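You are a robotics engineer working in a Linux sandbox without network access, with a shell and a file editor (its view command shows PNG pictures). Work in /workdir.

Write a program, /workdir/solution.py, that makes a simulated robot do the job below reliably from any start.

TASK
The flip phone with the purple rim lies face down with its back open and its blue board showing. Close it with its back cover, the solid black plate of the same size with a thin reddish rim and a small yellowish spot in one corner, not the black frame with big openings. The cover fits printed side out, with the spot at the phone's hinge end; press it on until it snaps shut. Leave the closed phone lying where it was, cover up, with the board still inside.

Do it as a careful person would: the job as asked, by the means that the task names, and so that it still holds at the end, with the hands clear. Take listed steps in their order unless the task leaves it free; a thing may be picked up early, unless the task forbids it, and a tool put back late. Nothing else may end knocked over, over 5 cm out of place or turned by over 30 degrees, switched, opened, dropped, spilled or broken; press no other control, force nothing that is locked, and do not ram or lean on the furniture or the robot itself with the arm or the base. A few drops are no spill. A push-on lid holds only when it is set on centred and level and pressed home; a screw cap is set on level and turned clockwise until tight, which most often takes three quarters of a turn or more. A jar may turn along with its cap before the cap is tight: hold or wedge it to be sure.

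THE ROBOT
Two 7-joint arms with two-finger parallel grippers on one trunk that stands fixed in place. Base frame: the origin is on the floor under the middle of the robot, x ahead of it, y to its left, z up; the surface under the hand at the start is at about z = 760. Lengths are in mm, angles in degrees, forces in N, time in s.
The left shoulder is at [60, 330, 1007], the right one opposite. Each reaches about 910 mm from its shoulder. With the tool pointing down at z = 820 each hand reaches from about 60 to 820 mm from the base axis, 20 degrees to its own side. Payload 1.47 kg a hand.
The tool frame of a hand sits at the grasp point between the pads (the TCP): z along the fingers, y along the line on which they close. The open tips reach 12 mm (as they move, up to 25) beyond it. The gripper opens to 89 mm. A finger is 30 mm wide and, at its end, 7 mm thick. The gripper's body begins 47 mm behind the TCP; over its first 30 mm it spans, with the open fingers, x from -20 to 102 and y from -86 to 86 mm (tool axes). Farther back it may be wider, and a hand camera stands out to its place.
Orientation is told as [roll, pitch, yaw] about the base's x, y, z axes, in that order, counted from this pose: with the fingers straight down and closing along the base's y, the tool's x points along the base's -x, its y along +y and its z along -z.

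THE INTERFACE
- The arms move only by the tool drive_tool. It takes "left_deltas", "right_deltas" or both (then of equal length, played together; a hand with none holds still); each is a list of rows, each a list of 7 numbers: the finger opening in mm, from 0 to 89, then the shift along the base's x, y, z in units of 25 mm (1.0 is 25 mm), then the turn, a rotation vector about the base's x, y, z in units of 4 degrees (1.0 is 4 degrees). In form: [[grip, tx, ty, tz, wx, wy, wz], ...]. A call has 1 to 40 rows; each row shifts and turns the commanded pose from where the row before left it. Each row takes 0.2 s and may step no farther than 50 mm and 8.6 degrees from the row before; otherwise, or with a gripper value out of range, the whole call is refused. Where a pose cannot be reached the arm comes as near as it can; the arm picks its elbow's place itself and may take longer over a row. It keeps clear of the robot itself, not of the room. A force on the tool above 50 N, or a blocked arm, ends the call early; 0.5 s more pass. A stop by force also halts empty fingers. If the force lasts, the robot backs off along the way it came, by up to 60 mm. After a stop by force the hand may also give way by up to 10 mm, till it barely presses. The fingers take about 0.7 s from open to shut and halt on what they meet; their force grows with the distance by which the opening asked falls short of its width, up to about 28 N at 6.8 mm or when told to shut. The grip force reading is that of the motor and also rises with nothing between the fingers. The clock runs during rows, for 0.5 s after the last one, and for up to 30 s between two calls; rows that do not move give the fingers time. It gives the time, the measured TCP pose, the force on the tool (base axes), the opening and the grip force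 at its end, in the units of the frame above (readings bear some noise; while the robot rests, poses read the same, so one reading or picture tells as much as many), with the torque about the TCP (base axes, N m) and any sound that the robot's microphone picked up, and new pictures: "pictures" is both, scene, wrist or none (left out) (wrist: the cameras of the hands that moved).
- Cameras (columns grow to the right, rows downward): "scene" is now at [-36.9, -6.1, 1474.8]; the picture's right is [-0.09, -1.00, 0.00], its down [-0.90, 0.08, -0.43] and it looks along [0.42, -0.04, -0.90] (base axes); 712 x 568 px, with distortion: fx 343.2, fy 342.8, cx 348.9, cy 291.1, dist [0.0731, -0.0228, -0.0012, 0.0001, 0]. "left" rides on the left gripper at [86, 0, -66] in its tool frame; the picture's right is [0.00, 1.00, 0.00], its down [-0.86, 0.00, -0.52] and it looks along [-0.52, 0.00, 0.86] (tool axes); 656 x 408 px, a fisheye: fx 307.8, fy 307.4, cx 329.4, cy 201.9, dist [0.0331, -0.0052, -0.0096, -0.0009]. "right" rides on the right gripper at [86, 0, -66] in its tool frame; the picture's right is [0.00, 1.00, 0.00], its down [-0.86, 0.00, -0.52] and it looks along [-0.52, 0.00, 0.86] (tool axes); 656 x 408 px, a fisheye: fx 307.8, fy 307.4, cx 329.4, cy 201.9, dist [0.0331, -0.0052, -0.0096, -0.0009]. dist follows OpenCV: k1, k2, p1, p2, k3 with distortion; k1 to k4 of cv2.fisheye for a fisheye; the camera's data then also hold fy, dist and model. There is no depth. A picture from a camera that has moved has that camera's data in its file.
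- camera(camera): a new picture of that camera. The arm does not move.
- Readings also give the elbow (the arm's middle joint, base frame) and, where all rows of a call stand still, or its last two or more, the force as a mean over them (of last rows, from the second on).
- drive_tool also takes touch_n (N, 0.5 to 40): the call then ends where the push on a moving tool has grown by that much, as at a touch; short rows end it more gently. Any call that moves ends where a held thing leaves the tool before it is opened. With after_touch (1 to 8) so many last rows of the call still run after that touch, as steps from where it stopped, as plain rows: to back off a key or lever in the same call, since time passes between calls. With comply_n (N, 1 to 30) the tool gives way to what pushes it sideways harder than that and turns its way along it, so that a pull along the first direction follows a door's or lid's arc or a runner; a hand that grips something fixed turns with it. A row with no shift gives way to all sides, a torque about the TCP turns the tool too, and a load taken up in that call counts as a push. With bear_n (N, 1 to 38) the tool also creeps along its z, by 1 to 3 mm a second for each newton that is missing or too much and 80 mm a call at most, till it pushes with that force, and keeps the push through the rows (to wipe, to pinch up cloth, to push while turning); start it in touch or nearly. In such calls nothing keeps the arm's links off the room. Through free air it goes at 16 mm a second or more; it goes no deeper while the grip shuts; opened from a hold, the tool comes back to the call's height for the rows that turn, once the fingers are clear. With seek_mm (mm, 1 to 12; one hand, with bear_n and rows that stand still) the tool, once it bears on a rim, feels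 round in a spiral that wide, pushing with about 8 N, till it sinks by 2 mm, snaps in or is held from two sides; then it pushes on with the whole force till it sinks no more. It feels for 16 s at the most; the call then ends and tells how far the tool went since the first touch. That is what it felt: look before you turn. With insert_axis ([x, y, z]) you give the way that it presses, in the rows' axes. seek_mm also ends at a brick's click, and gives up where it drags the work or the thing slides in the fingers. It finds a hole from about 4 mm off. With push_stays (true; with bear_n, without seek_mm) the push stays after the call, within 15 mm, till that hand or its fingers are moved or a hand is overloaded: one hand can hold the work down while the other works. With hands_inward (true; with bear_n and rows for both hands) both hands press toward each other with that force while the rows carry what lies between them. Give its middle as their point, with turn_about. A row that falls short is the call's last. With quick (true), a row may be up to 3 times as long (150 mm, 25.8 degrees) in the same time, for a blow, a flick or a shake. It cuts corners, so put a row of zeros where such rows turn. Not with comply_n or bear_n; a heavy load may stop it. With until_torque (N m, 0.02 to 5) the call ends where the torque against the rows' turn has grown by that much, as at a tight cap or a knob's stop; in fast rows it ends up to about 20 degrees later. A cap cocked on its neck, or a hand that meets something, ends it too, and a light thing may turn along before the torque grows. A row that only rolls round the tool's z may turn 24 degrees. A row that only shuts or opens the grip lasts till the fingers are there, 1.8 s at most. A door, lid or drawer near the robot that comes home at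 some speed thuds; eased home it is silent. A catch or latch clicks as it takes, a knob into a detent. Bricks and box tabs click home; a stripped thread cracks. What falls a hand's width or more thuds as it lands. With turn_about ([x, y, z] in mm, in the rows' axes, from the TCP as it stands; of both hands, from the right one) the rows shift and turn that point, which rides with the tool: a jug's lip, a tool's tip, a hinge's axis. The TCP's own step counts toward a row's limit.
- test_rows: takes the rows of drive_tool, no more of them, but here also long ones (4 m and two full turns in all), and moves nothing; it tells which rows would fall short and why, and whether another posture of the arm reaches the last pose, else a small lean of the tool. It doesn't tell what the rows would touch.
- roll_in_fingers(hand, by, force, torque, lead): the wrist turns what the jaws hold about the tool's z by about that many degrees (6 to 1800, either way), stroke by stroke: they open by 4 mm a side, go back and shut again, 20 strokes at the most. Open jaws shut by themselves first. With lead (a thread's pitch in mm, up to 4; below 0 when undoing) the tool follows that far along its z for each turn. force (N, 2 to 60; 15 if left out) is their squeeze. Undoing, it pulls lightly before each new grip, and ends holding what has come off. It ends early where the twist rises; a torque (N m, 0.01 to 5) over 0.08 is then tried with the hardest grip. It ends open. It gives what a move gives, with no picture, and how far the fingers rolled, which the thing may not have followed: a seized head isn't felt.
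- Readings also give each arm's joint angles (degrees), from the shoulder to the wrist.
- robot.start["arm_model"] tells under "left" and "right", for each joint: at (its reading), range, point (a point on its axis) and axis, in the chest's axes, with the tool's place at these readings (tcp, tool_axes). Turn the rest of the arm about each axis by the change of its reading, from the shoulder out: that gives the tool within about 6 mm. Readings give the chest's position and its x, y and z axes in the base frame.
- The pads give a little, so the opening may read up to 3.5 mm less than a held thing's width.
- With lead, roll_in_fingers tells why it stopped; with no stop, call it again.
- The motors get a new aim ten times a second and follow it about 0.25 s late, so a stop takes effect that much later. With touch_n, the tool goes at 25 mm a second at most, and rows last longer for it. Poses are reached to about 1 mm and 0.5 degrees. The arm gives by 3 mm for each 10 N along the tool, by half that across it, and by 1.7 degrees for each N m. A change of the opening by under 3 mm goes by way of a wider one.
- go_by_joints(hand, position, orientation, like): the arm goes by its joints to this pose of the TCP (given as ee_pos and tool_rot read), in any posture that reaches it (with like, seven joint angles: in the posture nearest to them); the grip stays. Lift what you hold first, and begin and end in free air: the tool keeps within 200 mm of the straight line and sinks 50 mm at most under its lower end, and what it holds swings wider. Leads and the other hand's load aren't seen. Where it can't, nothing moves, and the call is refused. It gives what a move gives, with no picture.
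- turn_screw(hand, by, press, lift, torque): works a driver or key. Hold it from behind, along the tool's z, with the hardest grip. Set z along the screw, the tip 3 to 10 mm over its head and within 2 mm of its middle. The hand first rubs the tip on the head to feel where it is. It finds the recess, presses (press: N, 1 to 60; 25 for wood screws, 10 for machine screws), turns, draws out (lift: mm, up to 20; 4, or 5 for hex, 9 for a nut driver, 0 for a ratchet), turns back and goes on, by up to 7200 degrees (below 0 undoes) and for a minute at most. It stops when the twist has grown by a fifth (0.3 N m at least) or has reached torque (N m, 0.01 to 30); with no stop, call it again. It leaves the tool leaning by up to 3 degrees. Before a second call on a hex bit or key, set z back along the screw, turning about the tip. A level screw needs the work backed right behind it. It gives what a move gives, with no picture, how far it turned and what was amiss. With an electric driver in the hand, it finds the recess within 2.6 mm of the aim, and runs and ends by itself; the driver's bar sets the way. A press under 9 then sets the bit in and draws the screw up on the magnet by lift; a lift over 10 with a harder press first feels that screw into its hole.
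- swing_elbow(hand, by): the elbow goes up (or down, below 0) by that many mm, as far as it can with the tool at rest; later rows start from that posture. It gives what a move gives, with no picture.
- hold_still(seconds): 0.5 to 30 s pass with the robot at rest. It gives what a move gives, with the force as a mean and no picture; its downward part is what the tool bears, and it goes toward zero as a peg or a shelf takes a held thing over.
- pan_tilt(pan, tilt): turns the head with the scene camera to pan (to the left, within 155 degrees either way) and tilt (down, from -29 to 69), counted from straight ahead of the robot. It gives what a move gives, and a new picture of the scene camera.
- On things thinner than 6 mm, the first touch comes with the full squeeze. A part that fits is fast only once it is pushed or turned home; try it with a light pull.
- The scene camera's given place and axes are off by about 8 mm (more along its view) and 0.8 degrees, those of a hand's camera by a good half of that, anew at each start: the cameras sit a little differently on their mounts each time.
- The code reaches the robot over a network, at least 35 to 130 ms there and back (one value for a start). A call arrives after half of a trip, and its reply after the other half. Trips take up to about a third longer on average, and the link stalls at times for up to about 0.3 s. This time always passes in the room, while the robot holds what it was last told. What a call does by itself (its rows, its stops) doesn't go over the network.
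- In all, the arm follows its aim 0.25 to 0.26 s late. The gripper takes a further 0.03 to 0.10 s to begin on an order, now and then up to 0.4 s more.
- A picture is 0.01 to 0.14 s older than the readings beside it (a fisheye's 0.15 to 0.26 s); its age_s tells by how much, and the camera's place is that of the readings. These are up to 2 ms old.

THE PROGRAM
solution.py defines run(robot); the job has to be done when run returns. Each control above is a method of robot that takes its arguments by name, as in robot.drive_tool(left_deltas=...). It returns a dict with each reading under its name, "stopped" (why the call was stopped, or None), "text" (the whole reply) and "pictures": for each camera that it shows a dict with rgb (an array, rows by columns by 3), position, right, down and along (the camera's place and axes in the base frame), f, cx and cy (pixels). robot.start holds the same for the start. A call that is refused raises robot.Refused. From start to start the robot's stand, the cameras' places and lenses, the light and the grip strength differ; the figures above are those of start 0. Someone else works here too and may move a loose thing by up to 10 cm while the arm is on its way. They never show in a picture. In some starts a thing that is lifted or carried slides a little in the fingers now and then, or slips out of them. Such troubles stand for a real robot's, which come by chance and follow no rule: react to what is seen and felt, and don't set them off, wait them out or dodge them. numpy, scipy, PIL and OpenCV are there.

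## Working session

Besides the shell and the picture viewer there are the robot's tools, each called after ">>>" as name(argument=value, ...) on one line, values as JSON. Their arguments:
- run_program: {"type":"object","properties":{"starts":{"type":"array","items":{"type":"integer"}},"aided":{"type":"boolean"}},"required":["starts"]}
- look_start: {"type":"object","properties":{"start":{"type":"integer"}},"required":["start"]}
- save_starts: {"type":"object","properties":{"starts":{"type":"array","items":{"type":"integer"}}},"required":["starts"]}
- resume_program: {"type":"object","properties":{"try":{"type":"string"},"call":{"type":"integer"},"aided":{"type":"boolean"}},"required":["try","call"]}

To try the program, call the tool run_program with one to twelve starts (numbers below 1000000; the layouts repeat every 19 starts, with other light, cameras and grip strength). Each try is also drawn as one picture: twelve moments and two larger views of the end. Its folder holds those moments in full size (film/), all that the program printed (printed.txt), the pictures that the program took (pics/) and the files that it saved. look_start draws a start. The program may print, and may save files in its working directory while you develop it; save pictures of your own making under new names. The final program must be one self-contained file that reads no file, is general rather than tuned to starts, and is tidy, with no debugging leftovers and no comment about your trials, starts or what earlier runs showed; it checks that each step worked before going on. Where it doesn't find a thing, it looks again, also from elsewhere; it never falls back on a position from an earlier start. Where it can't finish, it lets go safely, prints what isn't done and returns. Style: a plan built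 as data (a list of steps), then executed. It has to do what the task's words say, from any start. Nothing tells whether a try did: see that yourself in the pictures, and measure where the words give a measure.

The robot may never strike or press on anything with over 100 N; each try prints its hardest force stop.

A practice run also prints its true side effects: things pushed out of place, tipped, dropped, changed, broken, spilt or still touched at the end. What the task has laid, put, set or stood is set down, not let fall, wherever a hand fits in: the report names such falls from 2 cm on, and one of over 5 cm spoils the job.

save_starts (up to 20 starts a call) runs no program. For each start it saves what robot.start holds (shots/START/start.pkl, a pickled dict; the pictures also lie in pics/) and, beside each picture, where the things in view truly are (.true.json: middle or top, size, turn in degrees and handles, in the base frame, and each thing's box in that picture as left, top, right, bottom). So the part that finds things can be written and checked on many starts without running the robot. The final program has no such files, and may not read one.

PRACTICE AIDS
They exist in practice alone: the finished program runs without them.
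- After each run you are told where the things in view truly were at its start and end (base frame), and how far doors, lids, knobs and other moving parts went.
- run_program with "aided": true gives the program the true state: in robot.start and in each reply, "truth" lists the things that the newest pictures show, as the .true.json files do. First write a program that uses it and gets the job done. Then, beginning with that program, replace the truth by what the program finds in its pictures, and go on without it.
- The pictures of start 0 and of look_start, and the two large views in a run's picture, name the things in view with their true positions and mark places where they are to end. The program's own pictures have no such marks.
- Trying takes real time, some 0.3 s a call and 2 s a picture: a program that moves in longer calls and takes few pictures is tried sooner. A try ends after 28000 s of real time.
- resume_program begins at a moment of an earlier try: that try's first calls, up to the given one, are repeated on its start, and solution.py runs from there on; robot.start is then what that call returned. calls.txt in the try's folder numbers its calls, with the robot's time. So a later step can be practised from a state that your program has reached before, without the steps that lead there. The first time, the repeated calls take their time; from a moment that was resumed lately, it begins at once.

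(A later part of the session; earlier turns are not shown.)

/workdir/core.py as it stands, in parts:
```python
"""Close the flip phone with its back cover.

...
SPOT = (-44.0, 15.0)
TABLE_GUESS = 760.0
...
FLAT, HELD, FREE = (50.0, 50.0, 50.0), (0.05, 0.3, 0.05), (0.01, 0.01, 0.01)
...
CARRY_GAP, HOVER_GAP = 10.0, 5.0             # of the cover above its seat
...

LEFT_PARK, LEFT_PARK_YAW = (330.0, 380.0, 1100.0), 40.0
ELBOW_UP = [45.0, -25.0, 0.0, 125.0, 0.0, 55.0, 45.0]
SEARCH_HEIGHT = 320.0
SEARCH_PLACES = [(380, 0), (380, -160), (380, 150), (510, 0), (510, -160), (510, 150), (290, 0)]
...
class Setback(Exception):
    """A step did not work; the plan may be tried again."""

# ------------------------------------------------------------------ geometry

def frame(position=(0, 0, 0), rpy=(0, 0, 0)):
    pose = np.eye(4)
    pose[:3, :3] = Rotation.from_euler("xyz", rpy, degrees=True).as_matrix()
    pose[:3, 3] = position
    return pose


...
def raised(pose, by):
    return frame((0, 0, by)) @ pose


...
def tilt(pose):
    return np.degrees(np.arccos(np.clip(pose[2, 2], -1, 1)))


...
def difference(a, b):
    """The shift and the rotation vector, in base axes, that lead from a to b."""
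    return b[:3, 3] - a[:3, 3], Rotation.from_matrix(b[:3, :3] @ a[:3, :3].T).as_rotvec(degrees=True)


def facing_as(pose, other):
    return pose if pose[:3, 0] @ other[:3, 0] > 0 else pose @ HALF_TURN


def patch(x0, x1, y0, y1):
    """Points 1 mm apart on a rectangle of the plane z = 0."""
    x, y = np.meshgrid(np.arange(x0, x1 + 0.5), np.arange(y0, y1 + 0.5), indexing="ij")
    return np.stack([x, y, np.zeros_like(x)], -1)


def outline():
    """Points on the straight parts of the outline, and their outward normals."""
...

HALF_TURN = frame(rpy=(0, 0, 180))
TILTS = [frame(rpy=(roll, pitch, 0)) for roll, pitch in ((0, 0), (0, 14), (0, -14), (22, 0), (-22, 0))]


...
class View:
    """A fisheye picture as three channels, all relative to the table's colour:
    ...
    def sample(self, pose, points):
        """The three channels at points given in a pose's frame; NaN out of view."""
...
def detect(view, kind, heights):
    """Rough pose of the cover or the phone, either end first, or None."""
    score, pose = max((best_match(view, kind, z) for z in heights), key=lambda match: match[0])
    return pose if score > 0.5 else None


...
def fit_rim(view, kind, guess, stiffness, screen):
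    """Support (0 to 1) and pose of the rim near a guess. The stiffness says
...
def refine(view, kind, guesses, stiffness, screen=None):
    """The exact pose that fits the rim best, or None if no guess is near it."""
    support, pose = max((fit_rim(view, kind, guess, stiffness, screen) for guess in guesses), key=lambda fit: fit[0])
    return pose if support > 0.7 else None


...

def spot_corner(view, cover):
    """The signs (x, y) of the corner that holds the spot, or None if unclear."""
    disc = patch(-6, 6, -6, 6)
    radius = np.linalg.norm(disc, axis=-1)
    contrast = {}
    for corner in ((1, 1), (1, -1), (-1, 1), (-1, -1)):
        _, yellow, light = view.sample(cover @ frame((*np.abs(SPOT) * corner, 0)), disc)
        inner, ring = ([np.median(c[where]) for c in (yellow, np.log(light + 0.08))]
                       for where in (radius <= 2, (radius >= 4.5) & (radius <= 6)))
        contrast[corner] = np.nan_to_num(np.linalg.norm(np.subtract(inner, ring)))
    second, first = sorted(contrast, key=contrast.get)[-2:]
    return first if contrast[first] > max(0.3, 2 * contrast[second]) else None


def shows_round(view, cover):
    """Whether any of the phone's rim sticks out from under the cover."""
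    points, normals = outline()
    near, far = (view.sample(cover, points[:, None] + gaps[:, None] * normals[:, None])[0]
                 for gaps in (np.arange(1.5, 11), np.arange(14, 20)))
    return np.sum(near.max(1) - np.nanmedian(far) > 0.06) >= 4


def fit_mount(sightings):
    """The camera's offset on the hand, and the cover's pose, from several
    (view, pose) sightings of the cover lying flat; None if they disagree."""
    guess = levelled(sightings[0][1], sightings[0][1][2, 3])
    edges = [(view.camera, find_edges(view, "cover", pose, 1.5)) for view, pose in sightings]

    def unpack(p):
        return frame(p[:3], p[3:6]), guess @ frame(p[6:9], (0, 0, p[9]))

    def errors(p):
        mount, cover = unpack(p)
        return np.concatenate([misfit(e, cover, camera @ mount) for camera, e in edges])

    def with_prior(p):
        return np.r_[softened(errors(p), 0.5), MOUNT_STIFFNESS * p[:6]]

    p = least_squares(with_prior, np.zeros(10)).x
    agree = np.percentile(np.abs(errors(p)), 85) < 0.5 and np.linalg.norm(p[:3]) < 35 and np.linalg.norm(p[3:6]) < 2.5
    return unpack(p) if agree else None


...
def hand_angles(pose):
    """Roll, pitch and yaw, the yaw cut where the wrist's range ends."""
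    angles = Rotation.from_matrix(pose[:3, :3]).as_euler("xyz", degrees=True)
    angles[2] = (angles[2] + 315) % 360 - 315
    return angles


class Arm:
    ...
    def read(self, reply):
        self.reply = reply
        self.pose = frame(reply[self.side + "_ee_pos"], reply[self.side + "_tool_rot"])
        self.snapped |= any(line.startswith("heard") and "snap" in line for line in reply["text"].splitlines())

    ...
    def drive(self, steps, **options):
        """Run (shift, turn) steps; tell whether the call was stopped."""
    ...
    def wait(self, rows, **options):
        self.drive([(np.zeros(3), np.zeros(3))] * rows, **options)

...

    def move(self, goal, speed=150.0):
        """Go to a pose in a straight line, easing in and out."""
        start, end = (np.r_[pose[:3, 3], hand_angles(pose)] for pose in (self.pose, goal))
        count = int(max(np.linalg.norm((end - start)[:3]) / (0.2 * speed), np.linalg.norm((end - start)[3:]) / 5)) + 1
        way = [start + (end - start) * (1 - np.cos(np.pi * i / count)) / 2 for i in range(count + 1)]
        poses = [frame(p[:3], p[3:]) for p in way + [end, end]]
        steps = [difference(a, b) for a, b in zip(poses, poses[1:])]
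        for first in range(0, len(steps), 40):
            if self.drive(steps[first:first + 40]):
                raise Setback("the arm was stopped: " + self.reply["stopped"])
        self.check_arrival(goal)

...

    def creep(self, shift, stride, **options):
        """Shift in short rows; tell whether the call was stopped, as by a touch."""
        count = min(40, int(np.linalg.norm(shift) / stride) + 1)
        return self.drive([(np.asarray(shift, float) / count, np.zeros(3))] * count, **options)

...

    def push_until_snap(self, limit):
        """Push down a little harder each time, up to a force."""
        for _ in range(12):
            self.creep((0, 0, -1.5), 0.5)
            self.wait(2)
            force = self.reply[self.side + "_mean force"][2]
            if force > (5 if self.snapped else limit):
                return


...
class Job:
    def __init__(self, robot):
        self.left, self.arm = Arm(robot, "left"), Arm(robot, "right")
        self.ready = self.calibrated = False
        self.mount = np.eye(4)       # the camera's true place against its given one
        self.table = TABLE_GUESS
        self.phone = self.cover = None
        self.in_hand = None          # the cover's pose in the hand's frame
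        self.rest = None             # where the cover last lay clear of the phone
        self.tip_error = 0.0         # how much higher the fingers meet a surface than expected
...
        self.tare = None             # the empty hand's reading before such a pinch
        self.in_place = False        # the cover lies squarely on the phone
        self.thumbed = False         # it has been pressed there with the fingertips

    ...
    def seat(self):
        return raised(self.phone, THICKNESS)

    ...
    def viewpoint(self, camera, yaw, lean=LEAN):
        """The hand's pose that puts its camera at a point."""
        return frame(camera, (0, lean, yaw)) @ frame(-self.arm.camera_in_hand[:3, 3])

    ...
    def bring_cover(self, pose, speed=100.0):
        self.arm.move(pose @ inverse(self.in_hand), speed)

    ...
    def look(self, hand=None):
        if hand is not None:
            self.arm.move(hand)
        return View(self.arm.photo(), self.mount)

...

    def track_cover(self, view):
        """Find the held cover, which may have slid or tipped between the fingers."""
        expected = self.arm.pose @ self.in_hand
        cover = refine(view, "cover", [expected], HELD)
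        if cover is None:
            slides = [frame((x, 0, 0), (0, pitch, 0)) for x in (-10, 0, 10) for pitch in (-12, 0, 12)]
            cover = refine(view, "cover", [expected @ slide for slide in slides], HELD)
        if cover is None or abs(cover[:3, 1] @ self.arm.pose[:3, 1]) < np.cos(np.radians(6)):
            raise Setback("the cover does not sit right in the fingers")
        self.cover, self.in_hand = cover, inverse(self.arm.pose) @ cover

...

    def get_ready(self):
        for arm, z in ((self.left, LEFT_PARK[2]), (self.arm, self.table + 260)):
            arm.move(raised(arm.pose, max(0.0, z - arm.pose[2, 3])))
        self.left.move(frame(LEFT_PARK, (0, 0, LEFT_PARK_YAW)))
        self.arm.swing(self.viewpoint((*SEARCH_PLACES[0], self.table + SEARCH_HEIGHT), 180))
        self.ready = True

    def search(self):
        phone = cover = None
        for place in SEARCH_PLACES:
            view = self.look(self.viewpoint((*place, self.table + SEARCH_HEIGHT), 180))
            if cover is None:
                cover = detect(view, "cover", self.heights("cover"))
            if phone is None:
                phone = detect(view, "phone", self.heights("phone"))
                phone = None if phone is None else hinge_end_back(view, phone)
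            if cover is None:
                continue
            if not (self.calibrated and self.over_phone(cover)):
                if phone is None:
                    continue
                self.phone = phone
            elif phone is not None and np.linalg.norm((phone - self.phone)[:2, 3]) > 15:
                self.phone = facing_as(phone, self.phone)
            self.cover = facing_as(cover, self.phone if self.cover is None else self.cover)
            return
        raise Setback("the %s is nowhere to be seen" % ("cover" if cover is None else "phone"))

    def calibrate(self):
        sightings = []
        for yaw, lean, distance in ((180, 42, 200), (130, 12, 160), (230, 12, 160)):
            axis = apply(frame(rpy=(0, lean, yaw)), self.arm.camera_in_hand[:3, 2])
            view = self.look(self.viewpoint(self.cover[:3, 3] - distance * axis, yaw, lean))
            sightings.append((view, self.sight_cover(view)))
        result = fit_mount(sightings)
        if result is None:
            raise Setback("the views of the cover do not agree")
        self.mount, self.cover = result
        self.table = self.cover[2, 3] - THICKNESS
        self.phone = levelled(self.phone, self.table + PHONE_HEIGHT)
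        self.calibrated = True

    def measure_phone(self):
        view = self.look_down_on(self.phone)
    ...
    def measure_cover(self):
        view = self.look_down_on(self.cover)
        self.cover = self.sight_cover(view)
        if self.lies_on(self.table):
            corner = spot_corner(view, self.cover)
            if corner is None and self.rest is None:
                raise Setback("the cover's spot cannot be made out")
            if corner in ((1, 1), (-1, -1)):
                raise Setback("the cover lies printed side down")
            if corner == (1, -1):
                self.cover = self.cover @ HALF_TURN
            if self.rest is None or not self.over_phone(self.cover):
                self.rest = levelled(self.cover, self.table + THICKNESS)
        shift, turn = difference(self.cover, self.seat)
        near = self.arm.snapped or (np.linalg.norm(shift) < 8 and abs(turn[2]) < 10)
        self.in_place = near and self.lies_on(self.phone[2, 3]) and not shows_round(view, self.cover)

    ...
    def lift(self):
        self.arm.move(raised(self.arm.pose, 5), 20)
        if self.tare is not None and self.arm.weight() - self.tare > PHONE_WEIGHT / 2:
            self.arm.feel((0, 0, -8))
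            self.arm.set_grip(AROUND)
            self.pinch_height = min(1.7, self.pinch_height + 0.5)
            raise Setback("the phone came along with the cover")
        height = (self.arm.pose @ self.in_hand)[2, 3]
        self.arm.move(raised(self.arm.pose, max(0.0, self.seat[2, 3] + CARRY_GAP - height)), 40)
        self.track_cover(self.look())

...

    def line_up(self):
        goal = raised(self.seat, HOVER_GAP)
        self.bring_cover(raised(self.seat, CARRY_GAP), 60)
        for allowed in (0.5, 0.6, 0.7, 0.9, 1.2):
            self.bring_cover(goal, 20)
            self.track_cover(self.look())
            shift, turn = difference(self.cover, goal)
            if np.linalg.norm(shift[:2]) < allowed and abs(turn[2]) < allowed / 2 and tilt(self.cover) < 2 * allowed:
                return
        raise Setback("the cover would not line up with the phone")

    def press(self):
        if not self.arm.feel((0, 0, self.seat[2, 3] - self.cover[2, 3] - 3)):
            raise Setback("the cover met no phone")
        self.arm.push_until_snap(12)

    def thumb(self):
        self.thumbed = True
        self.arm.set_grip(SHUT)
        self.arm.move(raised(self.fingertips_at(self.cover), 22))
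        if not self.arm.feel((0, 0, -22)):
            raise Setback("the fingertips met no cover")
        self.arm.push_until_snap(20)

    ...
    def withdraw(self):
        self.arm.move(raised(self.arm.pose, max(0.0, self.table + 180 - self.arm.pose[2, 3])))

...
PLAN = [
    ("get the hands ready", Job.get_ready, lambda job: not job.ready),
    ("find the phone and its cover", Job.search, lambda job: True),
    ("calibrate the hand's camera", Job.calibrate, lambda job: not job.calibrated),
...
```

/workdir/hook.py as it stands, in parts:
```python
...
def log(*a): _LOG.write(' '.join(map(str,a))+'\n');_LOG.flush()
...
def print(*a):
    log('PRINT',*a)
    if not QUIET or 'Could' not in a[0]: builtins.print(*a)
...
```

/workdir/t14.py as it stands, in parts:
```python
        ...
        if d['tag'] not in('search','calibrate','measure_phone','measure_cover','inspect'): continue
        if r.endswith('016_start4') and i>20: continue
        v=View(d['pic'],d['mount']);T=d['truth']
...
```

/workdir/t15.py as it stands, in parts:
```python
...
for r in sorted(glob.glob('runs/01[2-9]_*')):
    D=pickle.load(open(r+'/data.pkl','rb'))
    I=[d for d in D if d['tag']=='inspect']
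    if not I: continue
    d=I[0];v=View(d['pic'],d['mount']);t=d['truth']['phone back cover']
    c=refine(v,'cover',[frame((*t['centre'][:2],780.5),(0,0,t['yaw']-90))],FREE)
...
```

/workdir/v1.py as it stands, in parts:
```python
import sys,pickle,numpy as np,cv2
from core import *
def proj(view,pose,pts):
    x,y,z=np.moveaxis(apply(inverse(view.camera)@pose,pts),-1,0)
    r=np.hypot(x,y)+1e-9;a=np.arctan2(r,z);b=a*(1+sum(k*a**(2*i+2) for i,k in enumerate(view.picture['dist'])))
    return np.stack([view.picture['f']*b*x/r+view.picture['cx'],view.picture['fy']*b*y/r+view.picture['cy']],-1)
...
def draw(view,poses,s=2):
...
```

View /workdir/pics/m.png

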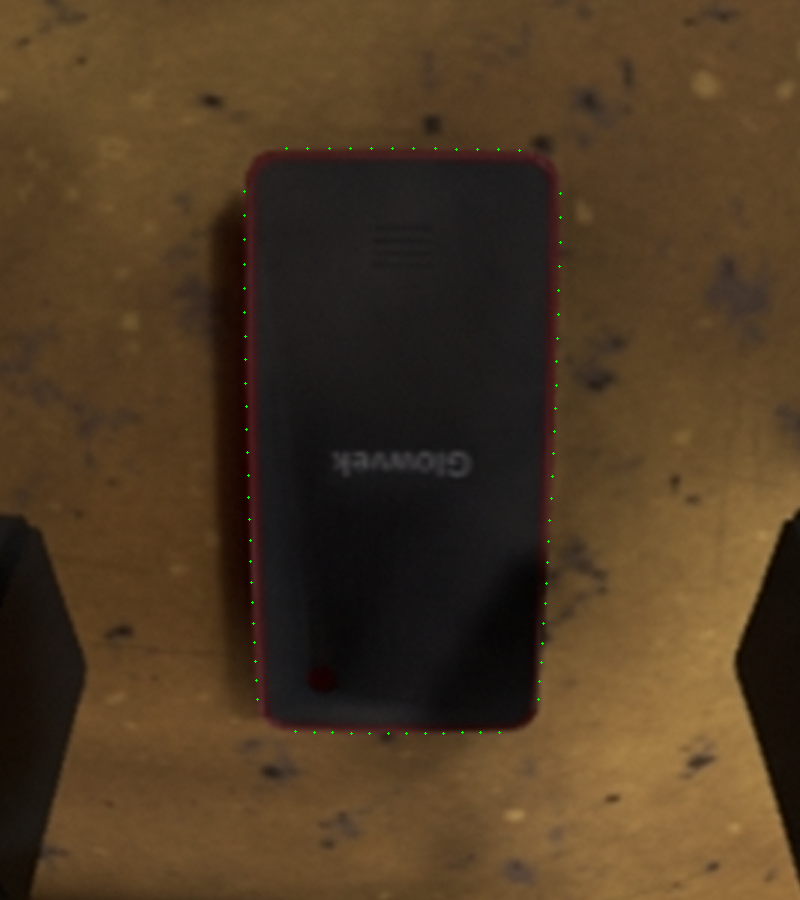

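```bash
cd /workdir; grep -B2 -A8 "Could not measure" runs/018_start7/log.txt | sed -E 's/\.0\b//g; s/ +/ /g; s/tip [0-9.]+//; s/ph \([^)]*\)//; s/\|.*//' | cut -c1-300;  grep -B5 -A3 "Could not let go" runs/018_start0/log.txt | sed -E 's/\.0\b//g; s/ +/ /g; s/tip [0-9.]+//; s/ph \([^)]*\)//; s/\|.*//' | cut -c1-200; grep -h -A3 "push from" runs/01[678]*/log.txt | grep -E "push" | cut -c1-120
```

```text
 det phone ['0.91']
measure_phone True t 85.1 cov (266.8 -24.6 760.9 h6.00 t0)  hand [375.1 51.4 832.4] w 88.7 0.1  inpl False J [ 34 12 21 132 -50 32 97] 
PRINT Could not measure the cover: the hand did not get to its goal.
measure_cover False t 87.2 cov (266.8 -24.6 760.9 h6.00 t0)  hand [254.2 -28.3 812.7] w 88.7 0.2  inpl False J [ 38 -9 25 159 -50 22 103] 
put_down True t 87.2 cov (266.8 -24.6 760.9 h6.00 t0)  hand [254.2 -28.3 812.7] w 88.7 0.2  inpl False J [ 38 -9 25 159 -50 22 103] 
let_go True t 90 cov (266.8 -24.6 760.9 h6.00 t0)  hand [255. -26.6 848.7] w 88.7 0  inpl False J [ 43 -16 22 159 -36 27 90] 
 det cover ['0.99', '0.94', '0.76']
 det phone ['0.91']
search True t 93 cov (265.6 -26.2 760.9 h9.00 t0)  hand [328.5 -0.9 983.5] w 88.7 0  inpl False J [ 47 -19 12 138 -23 49 72] 
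 det phone ['1.00']
measure_phone True t 96.8 cov (265.6 -26.2 760.9 h9.00 t0)  hand [372.9 49.4 832.2] w 88.7 0  inpl False J [ 42 11 13 132 -48 31 96] 
=== OFFSET
 ! (435.2 99.2 805.3 h-179.30 t24.8) stopped in row 9 (right hand): the force on the tool changed by as much as was asked; the commanded pose now l [] [0, -1, 0.2]
 push from (435.2 99.2 805.3 h-179.30 t24.8)
 push to (436.4 100.1 803.8 h-179.50 t25) [-1.09, -3.47, 14.06] False
press True t 214.8 cov (429.7 99.1 785.2 h0.87 t0.4)  hand [436.4 100.1 803.8] w 52 19.7  inpl False J [ 29 28 26 115 -58 37 97] 
PRINT Could not let go: the hand did not get to its goal.
let_go False t 218.5 cov (429.7 99.1 785.2 h0.87 t0.4)  hand [435.4 99.9 830.4] w 62.4 0  inpl False J [ 28 25 28 115 -54 39 93] 
put_down True t 218.5 cov (429.7 99.1 785.2 h0.87 t0.4)  hand [435.4 99.9 830.4] w 62.4 0  inpl False J [ 28 25 28 115 -54 39 93] 
let_go True t 221.4 cov (429.7 99.1 785.2 h0.87 t0.4)  hand [435.5 99.4 865.5] w 88.9 0  inpl False J [ 26 21 30 115 -48 41 88] 
      push from (381.4 48.7 805.6 h-178.20 t25.2)
      push to (381.7 49.3 804.3 h-178.10 t25.3) [-1.76, -1.31, 6.87] True
      push from (380.5 49.3 807.2 h179.90 t24.8)
      push to (380.5 49.7 806.1 h179.80 t24.7) [-0.97, -1.28, 5.47] True
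      push from (435.2 99.2 805.3 h-179.30 t24.8)
      push to (436.4 100.1 803.8 h-179.50 t25.0) [-1.09, -3.47, 14.06] False
      push from (431.0 99.7 806.4 h-179.10 t24.2)
      push to (430.8 100.1 805.1 h-179.10 t24.2) [-1.29, -2.24, 8.29] True
      push from (380.4 101.0 805.1 h-179.30 t25.1)
      push to (379.5 100.7 803.9 h-179.20 t25.1) [-0.15, -0.93, 5.18] True
      push from (382.9 51.7 810.5 h-179.50 t25.2)
      push to (382.9 52.8 809.3 h-179.50 t25.4) [0.35, -2.46, 8.47] True
```

```bash
cd /workdir; python3 - <<'E'
s=open('core.py').read()
def rep(a,b):
    global s
    assert s.count(a)==1,(s.count(a),a)
    s=s.replace(a,b)
def swap(a,b,new):
    global s
    i=s.index(a);j=s.index(b,i);s=s[:i]+new+s[j:]
swap("def shows_round","def fit_mount",'''def shows_round(view, cover):
    """Whether any of the phone's purple rim sticks out from under the cover."""
    points, normals = outline()
    red, yellow, _ = view.sample(cover, points[:, None] + np.arange(1.5, 11)[:, None] * normals[:, None])
    return np.sum(np.any((red > 0.07) & (yellow < 0.5), 1)) >= 4


''')
swap("    def move(self, goal","    def creep(",'''    def is_at(self, goal):
        shift, turn = difference(self.pose, goal)
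        return np.linalg.norm(shift) < 4 and np.linalg.norm(turn) < 2.5

    def move(self, goal, speed=150.0):
        """Go to a pose in a straight line, easing in and out."""
        for _ in range(2):
            start, end = (np.r_[pose[:3, 3], hand_angles(pose)] for pose in (self.pose, goal))
            count = int(max(np.linalg.norm((end - start)[:3]) / (0.2 * speed), np.linalg.norm((end - start)[3:]) / 5)) + 1
            way = [start + (end - start) * (1 - np.cos(np.pi * i / count)) / 2 for i in range(count + 1)]
            poses = [frame(p[:3], p[3:]) for p in way + [end, end]]
            steps = [difference(a, b) for a, b in zip(poses, poses[1:])]
            for first in range(0, len(steps), 40):
                if self.drive(steps[first:first + 40]):
                    raise Setback("the arm was stopped: " + self.reply["stopped"])
            if self.is_at(goal):
                return
        raise Setback("the hand did not get to its goal")

    def rise_to(self, z, speed=150.0):
        if z > self.pose[2, 3]:
            self.move(raised(self.pose, z - self.pose[2, 3]), speed)

    def swing(self, goal):
        """Go to a pose in free air by the joints, into the elbow-up posture."""
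        rpy = Rotation.from_matrix(goal[:3, :3]).as_euler("xyz", degrees=True)
        self.read(self.robot.go_by_joints(hand=self.side, position=goal[:3, 3].tolist(),
                                          orientation=rpy.tolist(), like=ELBOW_UP))
        if not self.is_at(goal):
            self.move(goal)

''')
swap("    def push_until_snap","# ------------------------------------------------------------"[:0]+"\n\n# ---",'''    def push_until_snap(self, limit):
        """Push down a little harder each time, up to a force; then ease off."""
        for pushes in range(1, 13):
            self.creep((0, 0, -1.5), 0.5)
            self.wait(2)
            if self.reply[self.side + "_mean force"][2] > (5 if self.snapped else limit):
                break
        self.creep((0, 0, 1.5 * (pushes - 1)), 1.0)
''')
swap("    def get_ready(self)","    def search(self)",'''    def get_ready(self):
        self.left.rise_to(LEFT_PARK[2, 3] - 5)
        self.arm.rise_to(self.table + 260)
        if not self.left.is_at(LEFT_PARK):
            self.left.move(LEFT_PARK)
        self.arm.swing(self.viewpoint((*SEARCH_PLACES[0], self.table + SEARCH_HEIGHT), 180))

''')
rep("self.ready = self.calibrated = False","self.calibrated = False")
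rep("lambda job: not job.ready","lambda job: True")
rep("LEFT_PARK, LEFT_PARK_YAW = (330.0, 380.0, 1100.0), 40.0\n","")
rep("HALF_TURN = frame(rpy=(0, 0, 180))\n","HALF_TURN = frame(rpy=(0, 0, 180))\nLEFT_PARK = frame((330, 380, 1100), (0, 0, 40))\n")
rep("self.arm.move(raised(self.arm.pose, max(0.0, self.table + 180 - self.arm.pose[2, 3])))","self.arm.rise_to(self.table + 180)")
rep('''        height = (self.arm.pose @ self.in_hand)[2, 3]
        self.arm.move(raised(self.arm.pose, max(0.0, self.seat[2, 3] + CARRY_GAP - height)), 40)
''','''        hang = (self.arm.pose - self.arm.pose @ self.in_hand)[2, 3]
        self.arm.rise_to(self.seat[2, 3] + CARRY_GAP + hang, 40)
''')
open('core.py','w').write(s)
E
cat > t16.py <<'E'
from v1 import *
import glob,os
np.set_printoptions(precision=2,suppress=True,linewidth=200)
def contrast(view,cover):
    disc = patch(-6, 6, -6, 6);radius = np.linalg.norm(disc, axis=-1);c={}
    for corner in ((1, 1), (1, -1), (-1, 1), (-1, -1)):
        _, yellow, light = view.sample(cover @ frame((*np.abs(SPOT) * corner, 0)), disc)
        inner, ring = ([np.median(c[where]) for c in (yellow, np.log(light + 0.08))] for where in (radius <= 2, (radius >= 4.5) & (radius <= 6)))
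        c[corner] = np.nan_to_num(np.linalg.norm(np.subtract(inner, ring)))
    t=c.pop((-1,1));return t,max(c.values())
SP=[];SR=[];H=[]
for r in sorted(glob.glob(sys.argv[1])):
    if not os.path.exists(r+'/data.pkl'): continue
    D=pickle.load(open(r+'/data.pkl','rb'))
    for i,d in enumerate(D):
        if r.endswith('016_start4') and i>10: continue
        t=d['truth']['phone back cover'];p=d['truth']['flip phone'];v=View(d['pic'],d['mount'])
        if d['tag']=='measure_phone' and np.linalg.norm(np.subtract(t['centre'],p['centre'])[:2])>112:
            ph=refine(v,'phone',[frame((*p['centre'][:2],d['table']+19),(0,0,p['yaw']-90))],FLAT)
            if ph is None: print('no phone',r,i);continue
            H.append([np.nanmean(v.sample(q, patch(-49, -38, -20, 20))[0]) for q in (ph, ph @ HALF_TURN)])
        if d['tag'] not in('measure_cover','inspect') or t['tilt']>3: continue
        c=refine(v,'cover',[frame(np.array(t['centre'])+(0,0,.5),(0,0,t['yaw']-90))],FREE)
        if c is None: print('no cover',r,i);continue
        if t['centre'][2]<763: SP.append((*contrast(v,c),r[5:]))
        else:
            points, normals = outline()
            red, yellow, _ = v.sample(c, points[:, None] + np.arange(1.5, 11)[:, None] * normals[:, None])
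            SR.append((tuple(int(x) for x in np.subtract(t['centre'],p['centre'])[:2]),int(np.sum(np.any((red > 0.07) & (yellow < 0.5), 1)))))
print('spot min',sorted(SP)[:3],'ratio',sorted([(round(a/b,1),c) for a,b,c in SP])[:3],len(SP))
H=np.array(H);print('hinge',H.min(0),H.max(0),len(H))
import collections
print(sorted(collections.Counter(x for x in SR if abs(x[0][0])<12).items()))
E
OMP_NUM_THREADS=1 python3 t16.py 'runs/01[2-9]_*'
```

```text
spot min [(np.float32(0.38220042), np.float32(0.019170577), '017_start4'), (np.float32(0.4282247), np.float32(0.03849343), '017_start4'), (np.float32(0.4640125), np.float32(0.025908733), '018_start7')] ratio [(np.float32(1.7), '018_start2'), (np.float32(3.6), '017_start2'), (np.float32(4.0), '017_start2')] 66
hinge [ 0.14 -0.03] [0.3  0.02] 49
[(((-11, -1), 12), 1), (((-10, 2), 12), 1), (((-10, 30), 2), 1), (((-7, 2), 22), 1), (((-6, 0), 12), 1), (((-5, 5), 28), 1), (((-2, 1), 11), 1), (((-1, -7), 24), 1), (((0, 0), 0), 51), (((1, 0), 0), 1), (((4, 0), 8), 1), (((4, 2), 9), 1)]
```

```bash
cd /workdir; python3 - <<'E'
s=open('core.py').read()
def rep(a,b):
    global s
    assert s.count(a)==1,(s.count(a),a)
    s=s.replace(a,b)
def swap(a,b,new):
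    global s
    i=s.index(a);j=s.index(b,i);s=s[:i]+new+s[j:]
swap("def spot_corner","def shows_round",'''def spot_contrast(view, pose):
    """How much a small disc at a pose's origin differs from the ring round it."""
    disc = patch(-6, 6, -6, 6)
    radius = np.linalg.norm(disc, axis=-1)
    _, yellow, light = view.sample(pose, disc)
    inner, ring = ([np.median(channel[where]) for channel in (yellow, np.log(light + 0.08))]
                   for where in (radius <= 2, (radius >= 4.5) & (radius <= 6)))
    return np.nan_to_num(np.linalg.norm(np.subtract(inner, ring)))


def spot_corner(sightings):
    """The signs (x, y) of the cover's corner that holds the spot, or None if unclear."""
    contrast = {corner: np.mean([spot_contrast(view, cover @ frame((*SPOT * corner, 0))) for view, cover in sightings])
                for corner in ((1, 1), (1, -1), (-1, 1), (-1, -1))}
    second, first = sorted(contrast, key=contrast.get)[-2:]
    return first if contrast[first] > max(0.25, 2 * contrast[second]) else None


''')
rep("SPOT = (-44.0, 15.0)","SPOT = np.array((44.0, 15.0))                             # in the corner at -x, +y")
rep('''        self.calibrated = True
''','''        self.calibrated = True
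        self.orient_cover(sightings)
''')
rep('''            corner = spot_corner(view, self.cover)
            if corner is None and self.rest is None:
                raise Setback("the cover's spot cannot be made out")
            if corner in ((1, 1), (-1, -1)):
                raise Setback("the cover lies printed side down")
            if corner == (1, -1):
                self.cover = self.cover @ HALF_TURN
''','''            self.orient_cover([(view, self.cover)])
            if not self.oriented:
                raise Setback("the cover's spot cannot be made out")
''')
rep('''    def track_cover(self''','''    def orient_cover(self, sightings):
        """Turn the cover's pose so that its spot, if it can be made out, is at the hinge end."""
        corner = spot_corner(sightings)
        if corner in ((1, 1), (-1, -1)):
            raise Setback("the cover lies printed side down")
        if corner == (1, -1):
            self.cover = self.cover @ HALF_TURN
        self.oriented |= corner is not None

    def track_cover(self''')
rep("self.calibrated = False","self.calibrated = self.oriented = False")
open('core.py','w').write(s)
E
cat > t17.py <<'E'
from v1 import *
import glob
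np.set_printoptions(precision=2,suppress=True,linewidth=200)
seen=set()
for r in sorted(glob.glob(sys.argv[1])):
    if r[9:] in seen: continue
    seen.add(r[9:])
    D=pickle.load(open(r+'/data.pkl','rb'));S=[]
    for d in D:
        if d['tag']=='calibrate':
            v=View(d['pic'],np.eye(4));g=detect(v,'cover',761.5+np.arange(-20,21,10));s,p=fit_rim(v,'cover',g,FREE,None)
            S.append((v,facing_as(p,np.eye(4))))
    C=np.array([[spot_contrast(v,c@frame((*SPOT*k,0))) for v,c in S] for k in((-1,1),(1,1),(1,-1),(-1,-1))])
    print(r[9:],C[0],C[1:].mean(1),spot_corner(S))
E
OMP_NUM_THREADS=1 python3 t17.py 'runs/01[2-9]_*'
```

```text
start0 [1.   0.77 0.8 ] [0.02 0.01 0.03] (-1, 1)
start13 [0.81 0.68 0.78] [0.01 0.01 0.02] (-1, 1)
start5 [0.8  0.69 0.77] [0.01 0.02 0.02] (-1, 1)
start6 [0.8  0.58 0.66] [0.01 0.01 0.02] (-1, 1)
start10 [0.93 0.68 0.82] [0.01 0.01 0.03] (-1, 1)
start12 [0.74 0.66 0.69] [0.01 0.01 0.01] (-1, 1)
start14 [0.79 0.58 0.66] [0.02 0.01 0.02] (-1, 1)
start15 [0.77 0.66 0.63] [0.02 0.01 0.02] (-1, 1)
start16 [0.82 0.65 0.76] [0.01 0.01 0.03] (-1, 1)
start17 [0.79 0.6  0.64] [0.01 0.01 0.02] (-1, 1)
start18 [0.8  0.69 0.77] [0.03 0.02 0.02] (-1, 1)
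start19 [0.85 0.7  0.77] [0.01 0.01 0.02] (-1, 1)
start20 [0.74 0.51 0.81] [0.02 0.01 0.02] (-1, 1)
start21 [0.86 0.65 0.82] [0.02 0.02 0.02] (-1, 1)
start22 [0.87 0.65 0.73] [0.02 0.01 0.03] (-1, 1)
start23 [0.86 0.55 0.66] [0.01 0.01 0.02] (-1, 1)
start1 [0.84 0.78 0.75] [0.01 0.01 0.04] (-1, 1)
start2 [0.84 0.68 0.8 ] [0.01 0.02 0.02] (-1, 1)
start4 [0.76 0.66 0.66] [0.01 0.01 0.01] (-1, 1)
start7 [0.77 0.54 0.77] [0.02 0.02 0.02] (-1, 1)
```

```bash
cd /workdir; python3 - <<'E'
s=open('core.py').read()
i=s.index("    def line_up");j=s.index("    def press(self)")
s=s[:i]+'''    def line_up(self):
        goal = raised(self.seat, HOVER_GAP)
        self.bring_cover(raised(self.seat, CARRY_GAP), 60)
        for allowed in (0.5, 0.6, 0.7, 0.9, 1.2):
            self.bring_cover(goal, 20)
            view = self.look()
            self.track_cover(view)
            shift, turn = difference(self.cover, goal)
            if np.linalg.norm(shift[:2]) < allowed and abs(turn[2]) < allowed / 2 and tilt(self.cover) < 2 * allowed:
                break
        else:
            raise Setback("the cover would not line up with the phone")
        if shows_round(view, self.cover):
            raise Setback("the phone is no longer under the cover")

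'''+s[j:]
open('core.py','w').write(s)
E
cat > t18.py <<'E'
from v1 import *
import glob,collections
C=collections.Counter()
for r in sorted(glob.glob(sys.argv[1])):
    D=pickle.load(open(r+'/data.pkl','rb'))
    for i,d in enumerate(D):
        if d['tag']!='line_up' or r.endswith('014_start1'): continue
        t=d['truth']['phone back cover'];p=d['truth']['flip phone'];v=View(d['pic'],d['mount'])
        c=refine(v,'cover',[frame(np.array(t['centre'])+(0,0,.5),(0,0,t['yaw']-90))],HELD)
        if c is None: print(r,i,'none');continue
        points, normals = outline()
        red, yellow, _ = v.sample(c, points[:, None] + np.arange(1.5, 11)[:, None] * normals[:, None])
        n=int(np.sum(np.any((red > 0.07) & (yellow < 0.5), 1)));C[n]+=1
        if n: print(r,i,n,t['centre'],p['centre'])
print(C)
E
OMP_NUM_THREADS=1 python3 t18.py 'runs/01[2-9]_*'; sed -n '1,45p' core.py; sed -n '/^class Job/,$p' core.py
```

```text
runs/013_start17 9 12 [377.0, 100.0, 785.0] [380.0, 100.0, 773.0]
runs/013_start18 9 1 [379.0, 99.0, 785.0] [380.0, 100.0, 773.0]
Counter({0: 125, 12: 1, 1: 1})
"""Close the flip phone with its back cover.

The right hand finds both things with its camera, pinches the cover by its long
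edges, carries it low to the phone, lines it up and presses until it snaps.
Lengths are in mm, angles in degrees and forces in N; poses are 4x4 matrices.
"""
from collections import namedtuple

import cv2
import numpy as np
from scipy.ndimage import gaussian_filter1d
from scipy.optimize import least_squares
from scipy.spatial.transform import Rotation

# The pose of the cover or the phone is the middle of its top face, with x
# pointing away from the hinge end and z out of the face.
HALF_LENGTH, HALF_WIDTH = 53.0, 26.0
THICKNESS = 1.5
PHONE_HEIGHT = 19.0
RIM_LINE = {"cover": (1.0, 0.0), "phone": (0.05, 0.8)}    # the visible line: inside, below the outline
SPOT = np.array((44.0, 15.0))                             # in the corner at -x, +y
TABLE_GUESS = 760.0

# How firmly a fit keeps its guess: in height, roll and pitch; for the mount, in all six ways.
FLAT, HELD, FREE = (50.0, 50.0, 50.0), (0.05, 0.3, 0.05), (0.01, 0.01, 0.01)
MOUNT_STIFFNESS = np.array((0.1, 0.1, 0.05, 1.5, 1.5, 3.0))

# Upright fingers ride over so thin a plate, so the hand leans and leads with a corner.
LEAN = 25.0
FINGER_CORNER = (15.0, 0.0, -21.6)           # in the hand's frame, at the AROUND opening
PINCH_AT = -3.0                              # from the cover's middle, so that both its ends stay in view
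OPEN, AROUND, PINCH, SHUT = 89.0, 58.0, 46.0, 0.0
CARRY_GAP, HOVER_GAP = 10.0, 5.0             # of the cover above its seat
RUN_IN, PEEK = 115.0, 60.0                   # of the cover short of its seat, lengthwise
PHONE_WEIGHT = 0.8

ELBOW_UP = [45.0, -25.0, 0.0, 125.0, 0.0, 55.0, 45.0]
SEARCH_HEIGHT = 320.0
SEARCH_PLACES = [(380, 0), (380, -160), (380, 150), (510, 0), (510, -160), (510, 150), (290, 0)]
ROUNDS = 15


class Setback(Exception):
    """A step did not work; the plan may be tried again."""

class Job:
    def __init__(self, robot):
        self.left, self.arm = Arm(robot, "left"), Arm(robot, "right")
        self.calibrated = self.oriented = False
        self.mount = np.eye(4)       # the camera's true place against its given one
        self.table = TABLE_GUESS
        self.phone = self.cover = None
        self.in_hand = None          # the cover's pose in the hand's frame
        self.rest = None             # where the cover last lay clear of the phone
        self.tip_error = 0.0         # how much higher the fingers meet a surface than expected
        self.pinch_height = 0.7      # of the fingers against the underside of a cover that lies on the phone
        self.tare = None             # the empty hand's reading before such a pinch
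        self.in_place = False        # the cover lies squarely on the phone
        self.thumbed = False         # it has been pressed there with the fingertips

    # poses

    @property
    def seat(self):
        return raised(self.phone, THICKNESS)

    @property
    def carrying(self):
        return self.arm.holding and not self.arm.snapped

    @property
    def to_be_picked(self):
        return not self.arm.snapped and (self.thumbed or not self.in_place)

    def over_phone(self, pose, lengthwise=2 * HALF_LENGTH + 10):
        offset = np.abs(apply(inverse(self.phone), pose[:3, 3]))
        return offset[0] < lengthwise and offset[1] < 2 * HALF_WIDTH + 10

    def lies_on(self, height):
        return abs(self.cover[2, 3] - THICKNESS - height) < 4 and tilt(self.cover) < 4

    def viewpoint(self, camera, yaw, lean=LEAN):
        """The hand's pose that puts its camera at a point."""
        return frame(camera, (0, lean, yaw)) @ frame(-self.arm.camera_in_hand[:3, 3])

    def fingertips_at(self, pose):
        """The hand's pose that puts the fingers' leading corners on a pose's origin."""
        return pose @ frame((0, 0, self.tip_error), (0, LEAN, 180)) @ frame(np.negative(FINGER_CORNER))

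    def bring_cover(self, pose, speed=100.0):
        self.arm.move(pose @ inverse(self.in_hand), speed)

    # looks

    def look(self, hand=None):
        if hand is not None:
            self.arm.move(hand)
        return View(self.arm.photo(), self.mount)

    def look_down_on(self, pose):
        """From here the phone's walls and hinge are hidden under its top face."""
        camera = apply(levelled(pose, pose[2, 3]), (42, 0, 150))
        return self.look(self.viewpoint(camera, heading(pose) + 180))

    def heights(self, kind):
        """Where to look for a thing's top face; the cover may have come to lie on the phone."""
        if not self.calibrated:
            return self.table + (THICKNESS if kind == "cover" else PHONE_HEIGHT) + np.arange(-20, 21, 10)
        return self.table + np.array((THICKNESS, 11, 21) if kind == "cover" else (PHONE_HEIGHT,))

    def sight_cover(self, view):
        """The cover's exact pose, with the end nearest to its earlier direction first."""
        rough = detect(view, "cover", self.heights("cover"))
        cover = None if rough is None else refine(view, "cover", [rough @ tilted for tilted in TILTS], FREE)
        if cover is None:
            raise Setback("the cover is not where it was seen")
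        return facing_as(cover, self.cover)

    def orient_cover(self, sightings):
        """Turn the cover's pose so that its spot, if it can be made out, is at the hinge end."""
        corner = spot_corner(sightings)
        if corner in ((1, 1), (-1, -1)):
            raise Setback("the cover lies printed side down")
        if corner == (1, -1):
            self.cover = self.cover @ HALF_TURN
        self.oriented |= corner is not None

    def track_cover(self, view):
        """Find the held cover, which may have slid or tipped between the fingers."""
        expected = self.arm.pose @ self.in_hand
        cover = refine(view, "cover", [expected], HELD)
        if cover is None:
            slides = [frame((x, 0, 0), (0, pitch, 0)) for x in (-10, 0, 10) for pitch in (-12, 0, 12)]
            cover = refine(view, "cover", [expected @ slide for slide in slides], HELD)
        if cover is None or abs(cover[:3, 1] @ self.arm.pose[:3, 1]) < np.cos(np.radians(6)):
            raise Setback("the cover does not sit right in the fingers")
        self.cover, self.in_hand = cover, inverse(self.arm.pose) @ cover

    # steps

    def get_ready(self):
        self.left.rise_to(LEFT_PARK[2, 3] - 5)
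        self.arm.rise_to(self.table + 260)
        if not self.left.is_at(LEFT_PARK):
            self.left.move(LEFT_PARK)
        self.arm.swing(self.viewpoint((*SEARCH_PLACES[0], self.table + SEARCH_HEIGHT), 180))

    def search(self):
        phone = cover = None
        for place in SEARCH_PLACES:
            view = self.look(self.viewpoint((*place, self.table + SEARCH_HEIGHT), 180))
            if cover is None:
                cover = detect(view, "cover", self.heights("cover"))
            if phone is None:
                phone = detect(view, "phone", self.heights("phone"))
                phone = None if phone is None else hinge_end_back(view, phone)
            if cover is None:
                continue
            if not (self.calibrated and self.over_phone(cover)):
                if phone is None:
                    continue
                self.phone = phone
            elif phone is not None and np.linalg.norm((phone - self.phone)[:2, 3]) > 15:
                self.phone = facing_as(phone, self.phone)
            self.cover = facing_as(cover, self.phone if self.cover is None else self.cover)
            return
        raise Setback("the %s is nowhere to be seen" % ("cover" if cover is None else "phone"))

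    def calibrate(self):
        sightings = []
        for yaw, lean, distance in ((180, 42, 200), (130, 12, 160), (230, 12, 160)):
            axis = apply(frame(rpy=(0, lean, yaw)), self.arm.camera_in_hand[:3, 2])
            view = self.look(self.viewpoint(self.cover[:3, 3] - distance * axis, yaw, lean))
            sightings.append((view, self.sight_cover(view)))
        result = fit_mount(sightings)
        if result is None:
            raise Setback("the views of the cover do not agree")
        self.mount, self.cover = result
        self.table = self.cover[2, 3] - THICKNESS
        self.phone = levelled(self.phone, self.table + PHONE_HEIGHT)
        self.calibrated = True
        self.orient_cover(sightings)

    def measure_phone(self):
        view = self.look_down_on(self.phone)
        rough = detect(view, "phone", self.heights("phone"))
        phone = None if rough is None else refine(view, "phone", [rough], FLAT)
        if phone is None or np.linalg.norm((phone - self.phone)[:2, 3]) > 25:
            raise Setback("the phone is not where it was seen")
        self.phone = hinge_end_back(view, phone)

    def measure_cover(self):
        view = self.look_down_on(self.cover)
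        self.cover = self.sight_cover(view)
        if self.lies_on(self.table):
            self.orient_cover([(view, self.cover)])
            if not self.oriented:
                raise Setback("the cover's spot cannot be made out")
            if self.rest is None or not self.over_phone(self.cover):
                self.rest = levelled(self.cover, self.table + THICKNESS)
        shift, turn = difference(self.cover, self.seat)
        near = self.arm.snapped or (np.linalg.norm(shift) < 8 and abs(turn[2]) < 10)
        self.in_place = near and self.lies_on(self.phone[2, 3]) and not shows_round(view, self.cover)

    def reach_for_cover(self):
        """Bring the open fingers down on both sides of the cover, level with its underside."""
        self.arm.set_grip(AROUND)
        underside = frame((PINCH_AT, 0, -THICKNESS))
        view = self.look(self.fingertips_at(self.cover @ underside @ frame((0, 0, 26))))
        cover = refine(view, "cover", [self.cover], FREE)
        if cover is None:
            raise Setback("the cover is not where it was seen")
        self.cover = cover
        for height in (self.table, self.phone[2, 3]):
            if self.lies_on(height):
                self.cover = levelled(cover, height + THICKNESS)
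        on_table = self.lies_on(self.table)
        on_phone = not on_table and self.over_phone(self.cover @ underside, HALF_LENGTH + 10)
        self.tare = self.arm.weight() if on_phone else None
        goal, normal = self.fingertips_at(self.cover @ underside), self.cover[:3, 2]
        self.arm.move(frame(22 * normal) @ goal)
        aim = -4.0 if on_table else self.pinch_height if on_phone else -0.5
        for _ in range(8):
            touched = self.arm.feel(goal[:3, 3] + aim * normal - self.arm.pose[:3, 3])
            above = normal @ (self.arm.pose - goal)[:3, 3]
            if touched or on_table or abs(above - aim) < 0.45:
                break
        if above > 3.5 or (on_table and not touched):
            raise Setback("the fingers did not get down beside the cover")
        if on_table:
            self.tip_error += above

    def pinch(self):
        self.in_place = self.thumbed = False
        self.arm.set_grip(PINCH)
        if not self.arm.holding:
            self.pinch_height = max(-0.5, self.pinch_height - 0.5)
            raise Setback("the fingers missed the cover")
        self.in_hand = inverse(self.arm.pose) @ self.cover

    def lift(self):
        self.arm.move(raised(self.arm.pose, 5), 20)
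        if self.tare is not None and self.arm.weight() - self.tare > PHONE_WEIGHT / 2:
            self.arm.feel((0, 0, -8))
            self.arm.set_grip(AROUND)
            self.pinch_height = min(1.7, self.pinch_height + 0.5)
            raise Setback("the phone came along with the cover")
        hang = (self.arm.pose - self.arm.pose @ self.in_hand)[2, 3]
        self.arm.rise_to(self.seat[2, 3] + CARRY_GAP + hang, 40)
        self.track_cover(self.look())

    def carry(self):
        """Come in lengthwise: a cover that slips then lands with its long edges free."""
        line = raised(self.seat, CARRY_GAP)
        side = apply(inverse(line), self.cover[:3, 3])[1]
        way = [(-RUN_IN, np.clip(side, -85, 85)), (-RUN_IN, 0)] if abs(side) > 10 else []
        for x, y in way + [(-PEEK, 0)]:
            self.bring_cover(line @ frame((x, y, 0)))
        view = self.look()
        self.track_cover(view)
        phone = refine(view, "phone", [self.phone], FLAT, screen=self.cover)
        if phone is None:
            raise Setback("the phone is not where it was seen")
        shift, turn = difference(self.phone, phone)
        if np.linalg.norm(shift) > 1.3 or abs(turn[2]) > 0.6:
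            self.phone = phone

    def line_up(self):
        goal = raised(self.seat, HOVER_GAP)
        self.bring_cover(raised(self.seat, CARRY_GAP), 60)
        for allowed in (0.5, 0.6, 0.7, 0.9, 1.2):
            self.bring_cover(goal, 20)
            view = self.look()
            self.track_cover(view)
            shift, turn = difference(self.cover, goal)
            if np.linalg.norm(shift[:2]) < allowed and abs(turn[2]) < allowed / 2 and tilt(self.cover) < 2 * allowed:
                break
        else:
            raise Setback("the cover would not line up with the phone")
        if shows_round(view, self.cover):
            raise Setback("the phone is no longer under the cover")

    def press(self):
        if not self.arm.feel((0, 0, self.seat[2, 3] - self.cover[2, 3] - 3)):
            raise Setback("the cover met no phone")
        self.arm.push_until_snap(12)

    def thumb(self):
        self.thumbed = True
        self.arm.set_grip(SHUT)
        self.arm.move(raised(self.fingertips_at(self.cover), 22))
        if not self.arm.feel((0, 0, -22)):
            raise Setback("the fingertips met no cover")
        self.arm.push_until_snap(20)

    def inspect(self):
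        self.measure_cover()
        if not self.in_place:
            raise Setback("the cover does not sit squarely on the phone")
        if not self.arm.snapped:
            raise Setback("the cover did not snap shut")

    def withdraw(self):
        self.arm.rise_to(self.table + 180)

    # letting go

    def let_go(self):
        if self.arm.grip == PINCH:
            self.arm.set_grip(AROUND + 4)
        self.arm.move(raised(self.arm.pose, 35), 60)
        self.arm.set_grip(OPEN)

    def put_down(self):
        """Lay a held cover back on the table."""
        if self.carrying:
            z = self.seat[2, 3] + CARRY_GAP
            self.bring_cover(levelled(self.arm.pose @ self.in_hand, z), 40)
            self.bring_cover(levelled(self.rest, z))
            self.arm.feel((0, 0, self.rest[2, 3] - z - 4))
            self.cover = self.rest


# Each step: what it is, how it is done, and whether it is still needed.
PLAN = [
    ("get the hands ready", Job.get_ready, lambda job: True),
    ("find the phone and its cover", Job.search, lambda job: True),
    ("calibrate the hand's camera", Job.calibrate, lambda job: not job.calibrated),
    ("measure the phone", Job.measure_phone, lambda job: not job.over_phone(job.cover)),
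    ("measure the cover", Job.measure_cover, lambda job: True),
    ("reach for the cover", Job.reach_for_cover, lambda job: job.to_be_picked),
    ("pinch the cover", Job.pinch, lambda job: job.to_be_picked),
    ("lift the cover", Job.lift, lambda job: job.carrying),
    ("carry the cover to the phone", Job.carry, lambda job: job.carrying),
    ("line the cover up", Job.line_up, lambda job: job.carrying),
    ("press the cover on", Job.press, lambda job: job.carrying),
    ("press it home with the fingertips", Job.thumb, lambda job: job.in_place and not job.arm.snapped),
    ("let go", Job.let_go, lambda job: job.arm.grip != OPEN),
    ("check that the phone is shut", Job.inspect, lambda job: True),
]


def attempt(robot, name, action, job):
    try:
        action(job)
        return True
    except (Setback, ValueError, robot.Refused) as reason:
        print("Could not %s: %s." % (name, reason))
        return False


def run(robot):
    job = Job(robot)
    for _ in range(ROUNDS):
        done = all(attempt(robot, name, action, job) for name, action, needed in PLAN if needed(job))
        if done:
            break
        attempt(robot, "put the cover down", Job.put_down, job)
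        attempt(robot, "let go", Job.let_go, job)
    attempt(robot, "move the hand clear", Job.withdraw, job)
    print("The phone is shut." if done else "Not done: the cover is not confirmed shut on the phone.")
```

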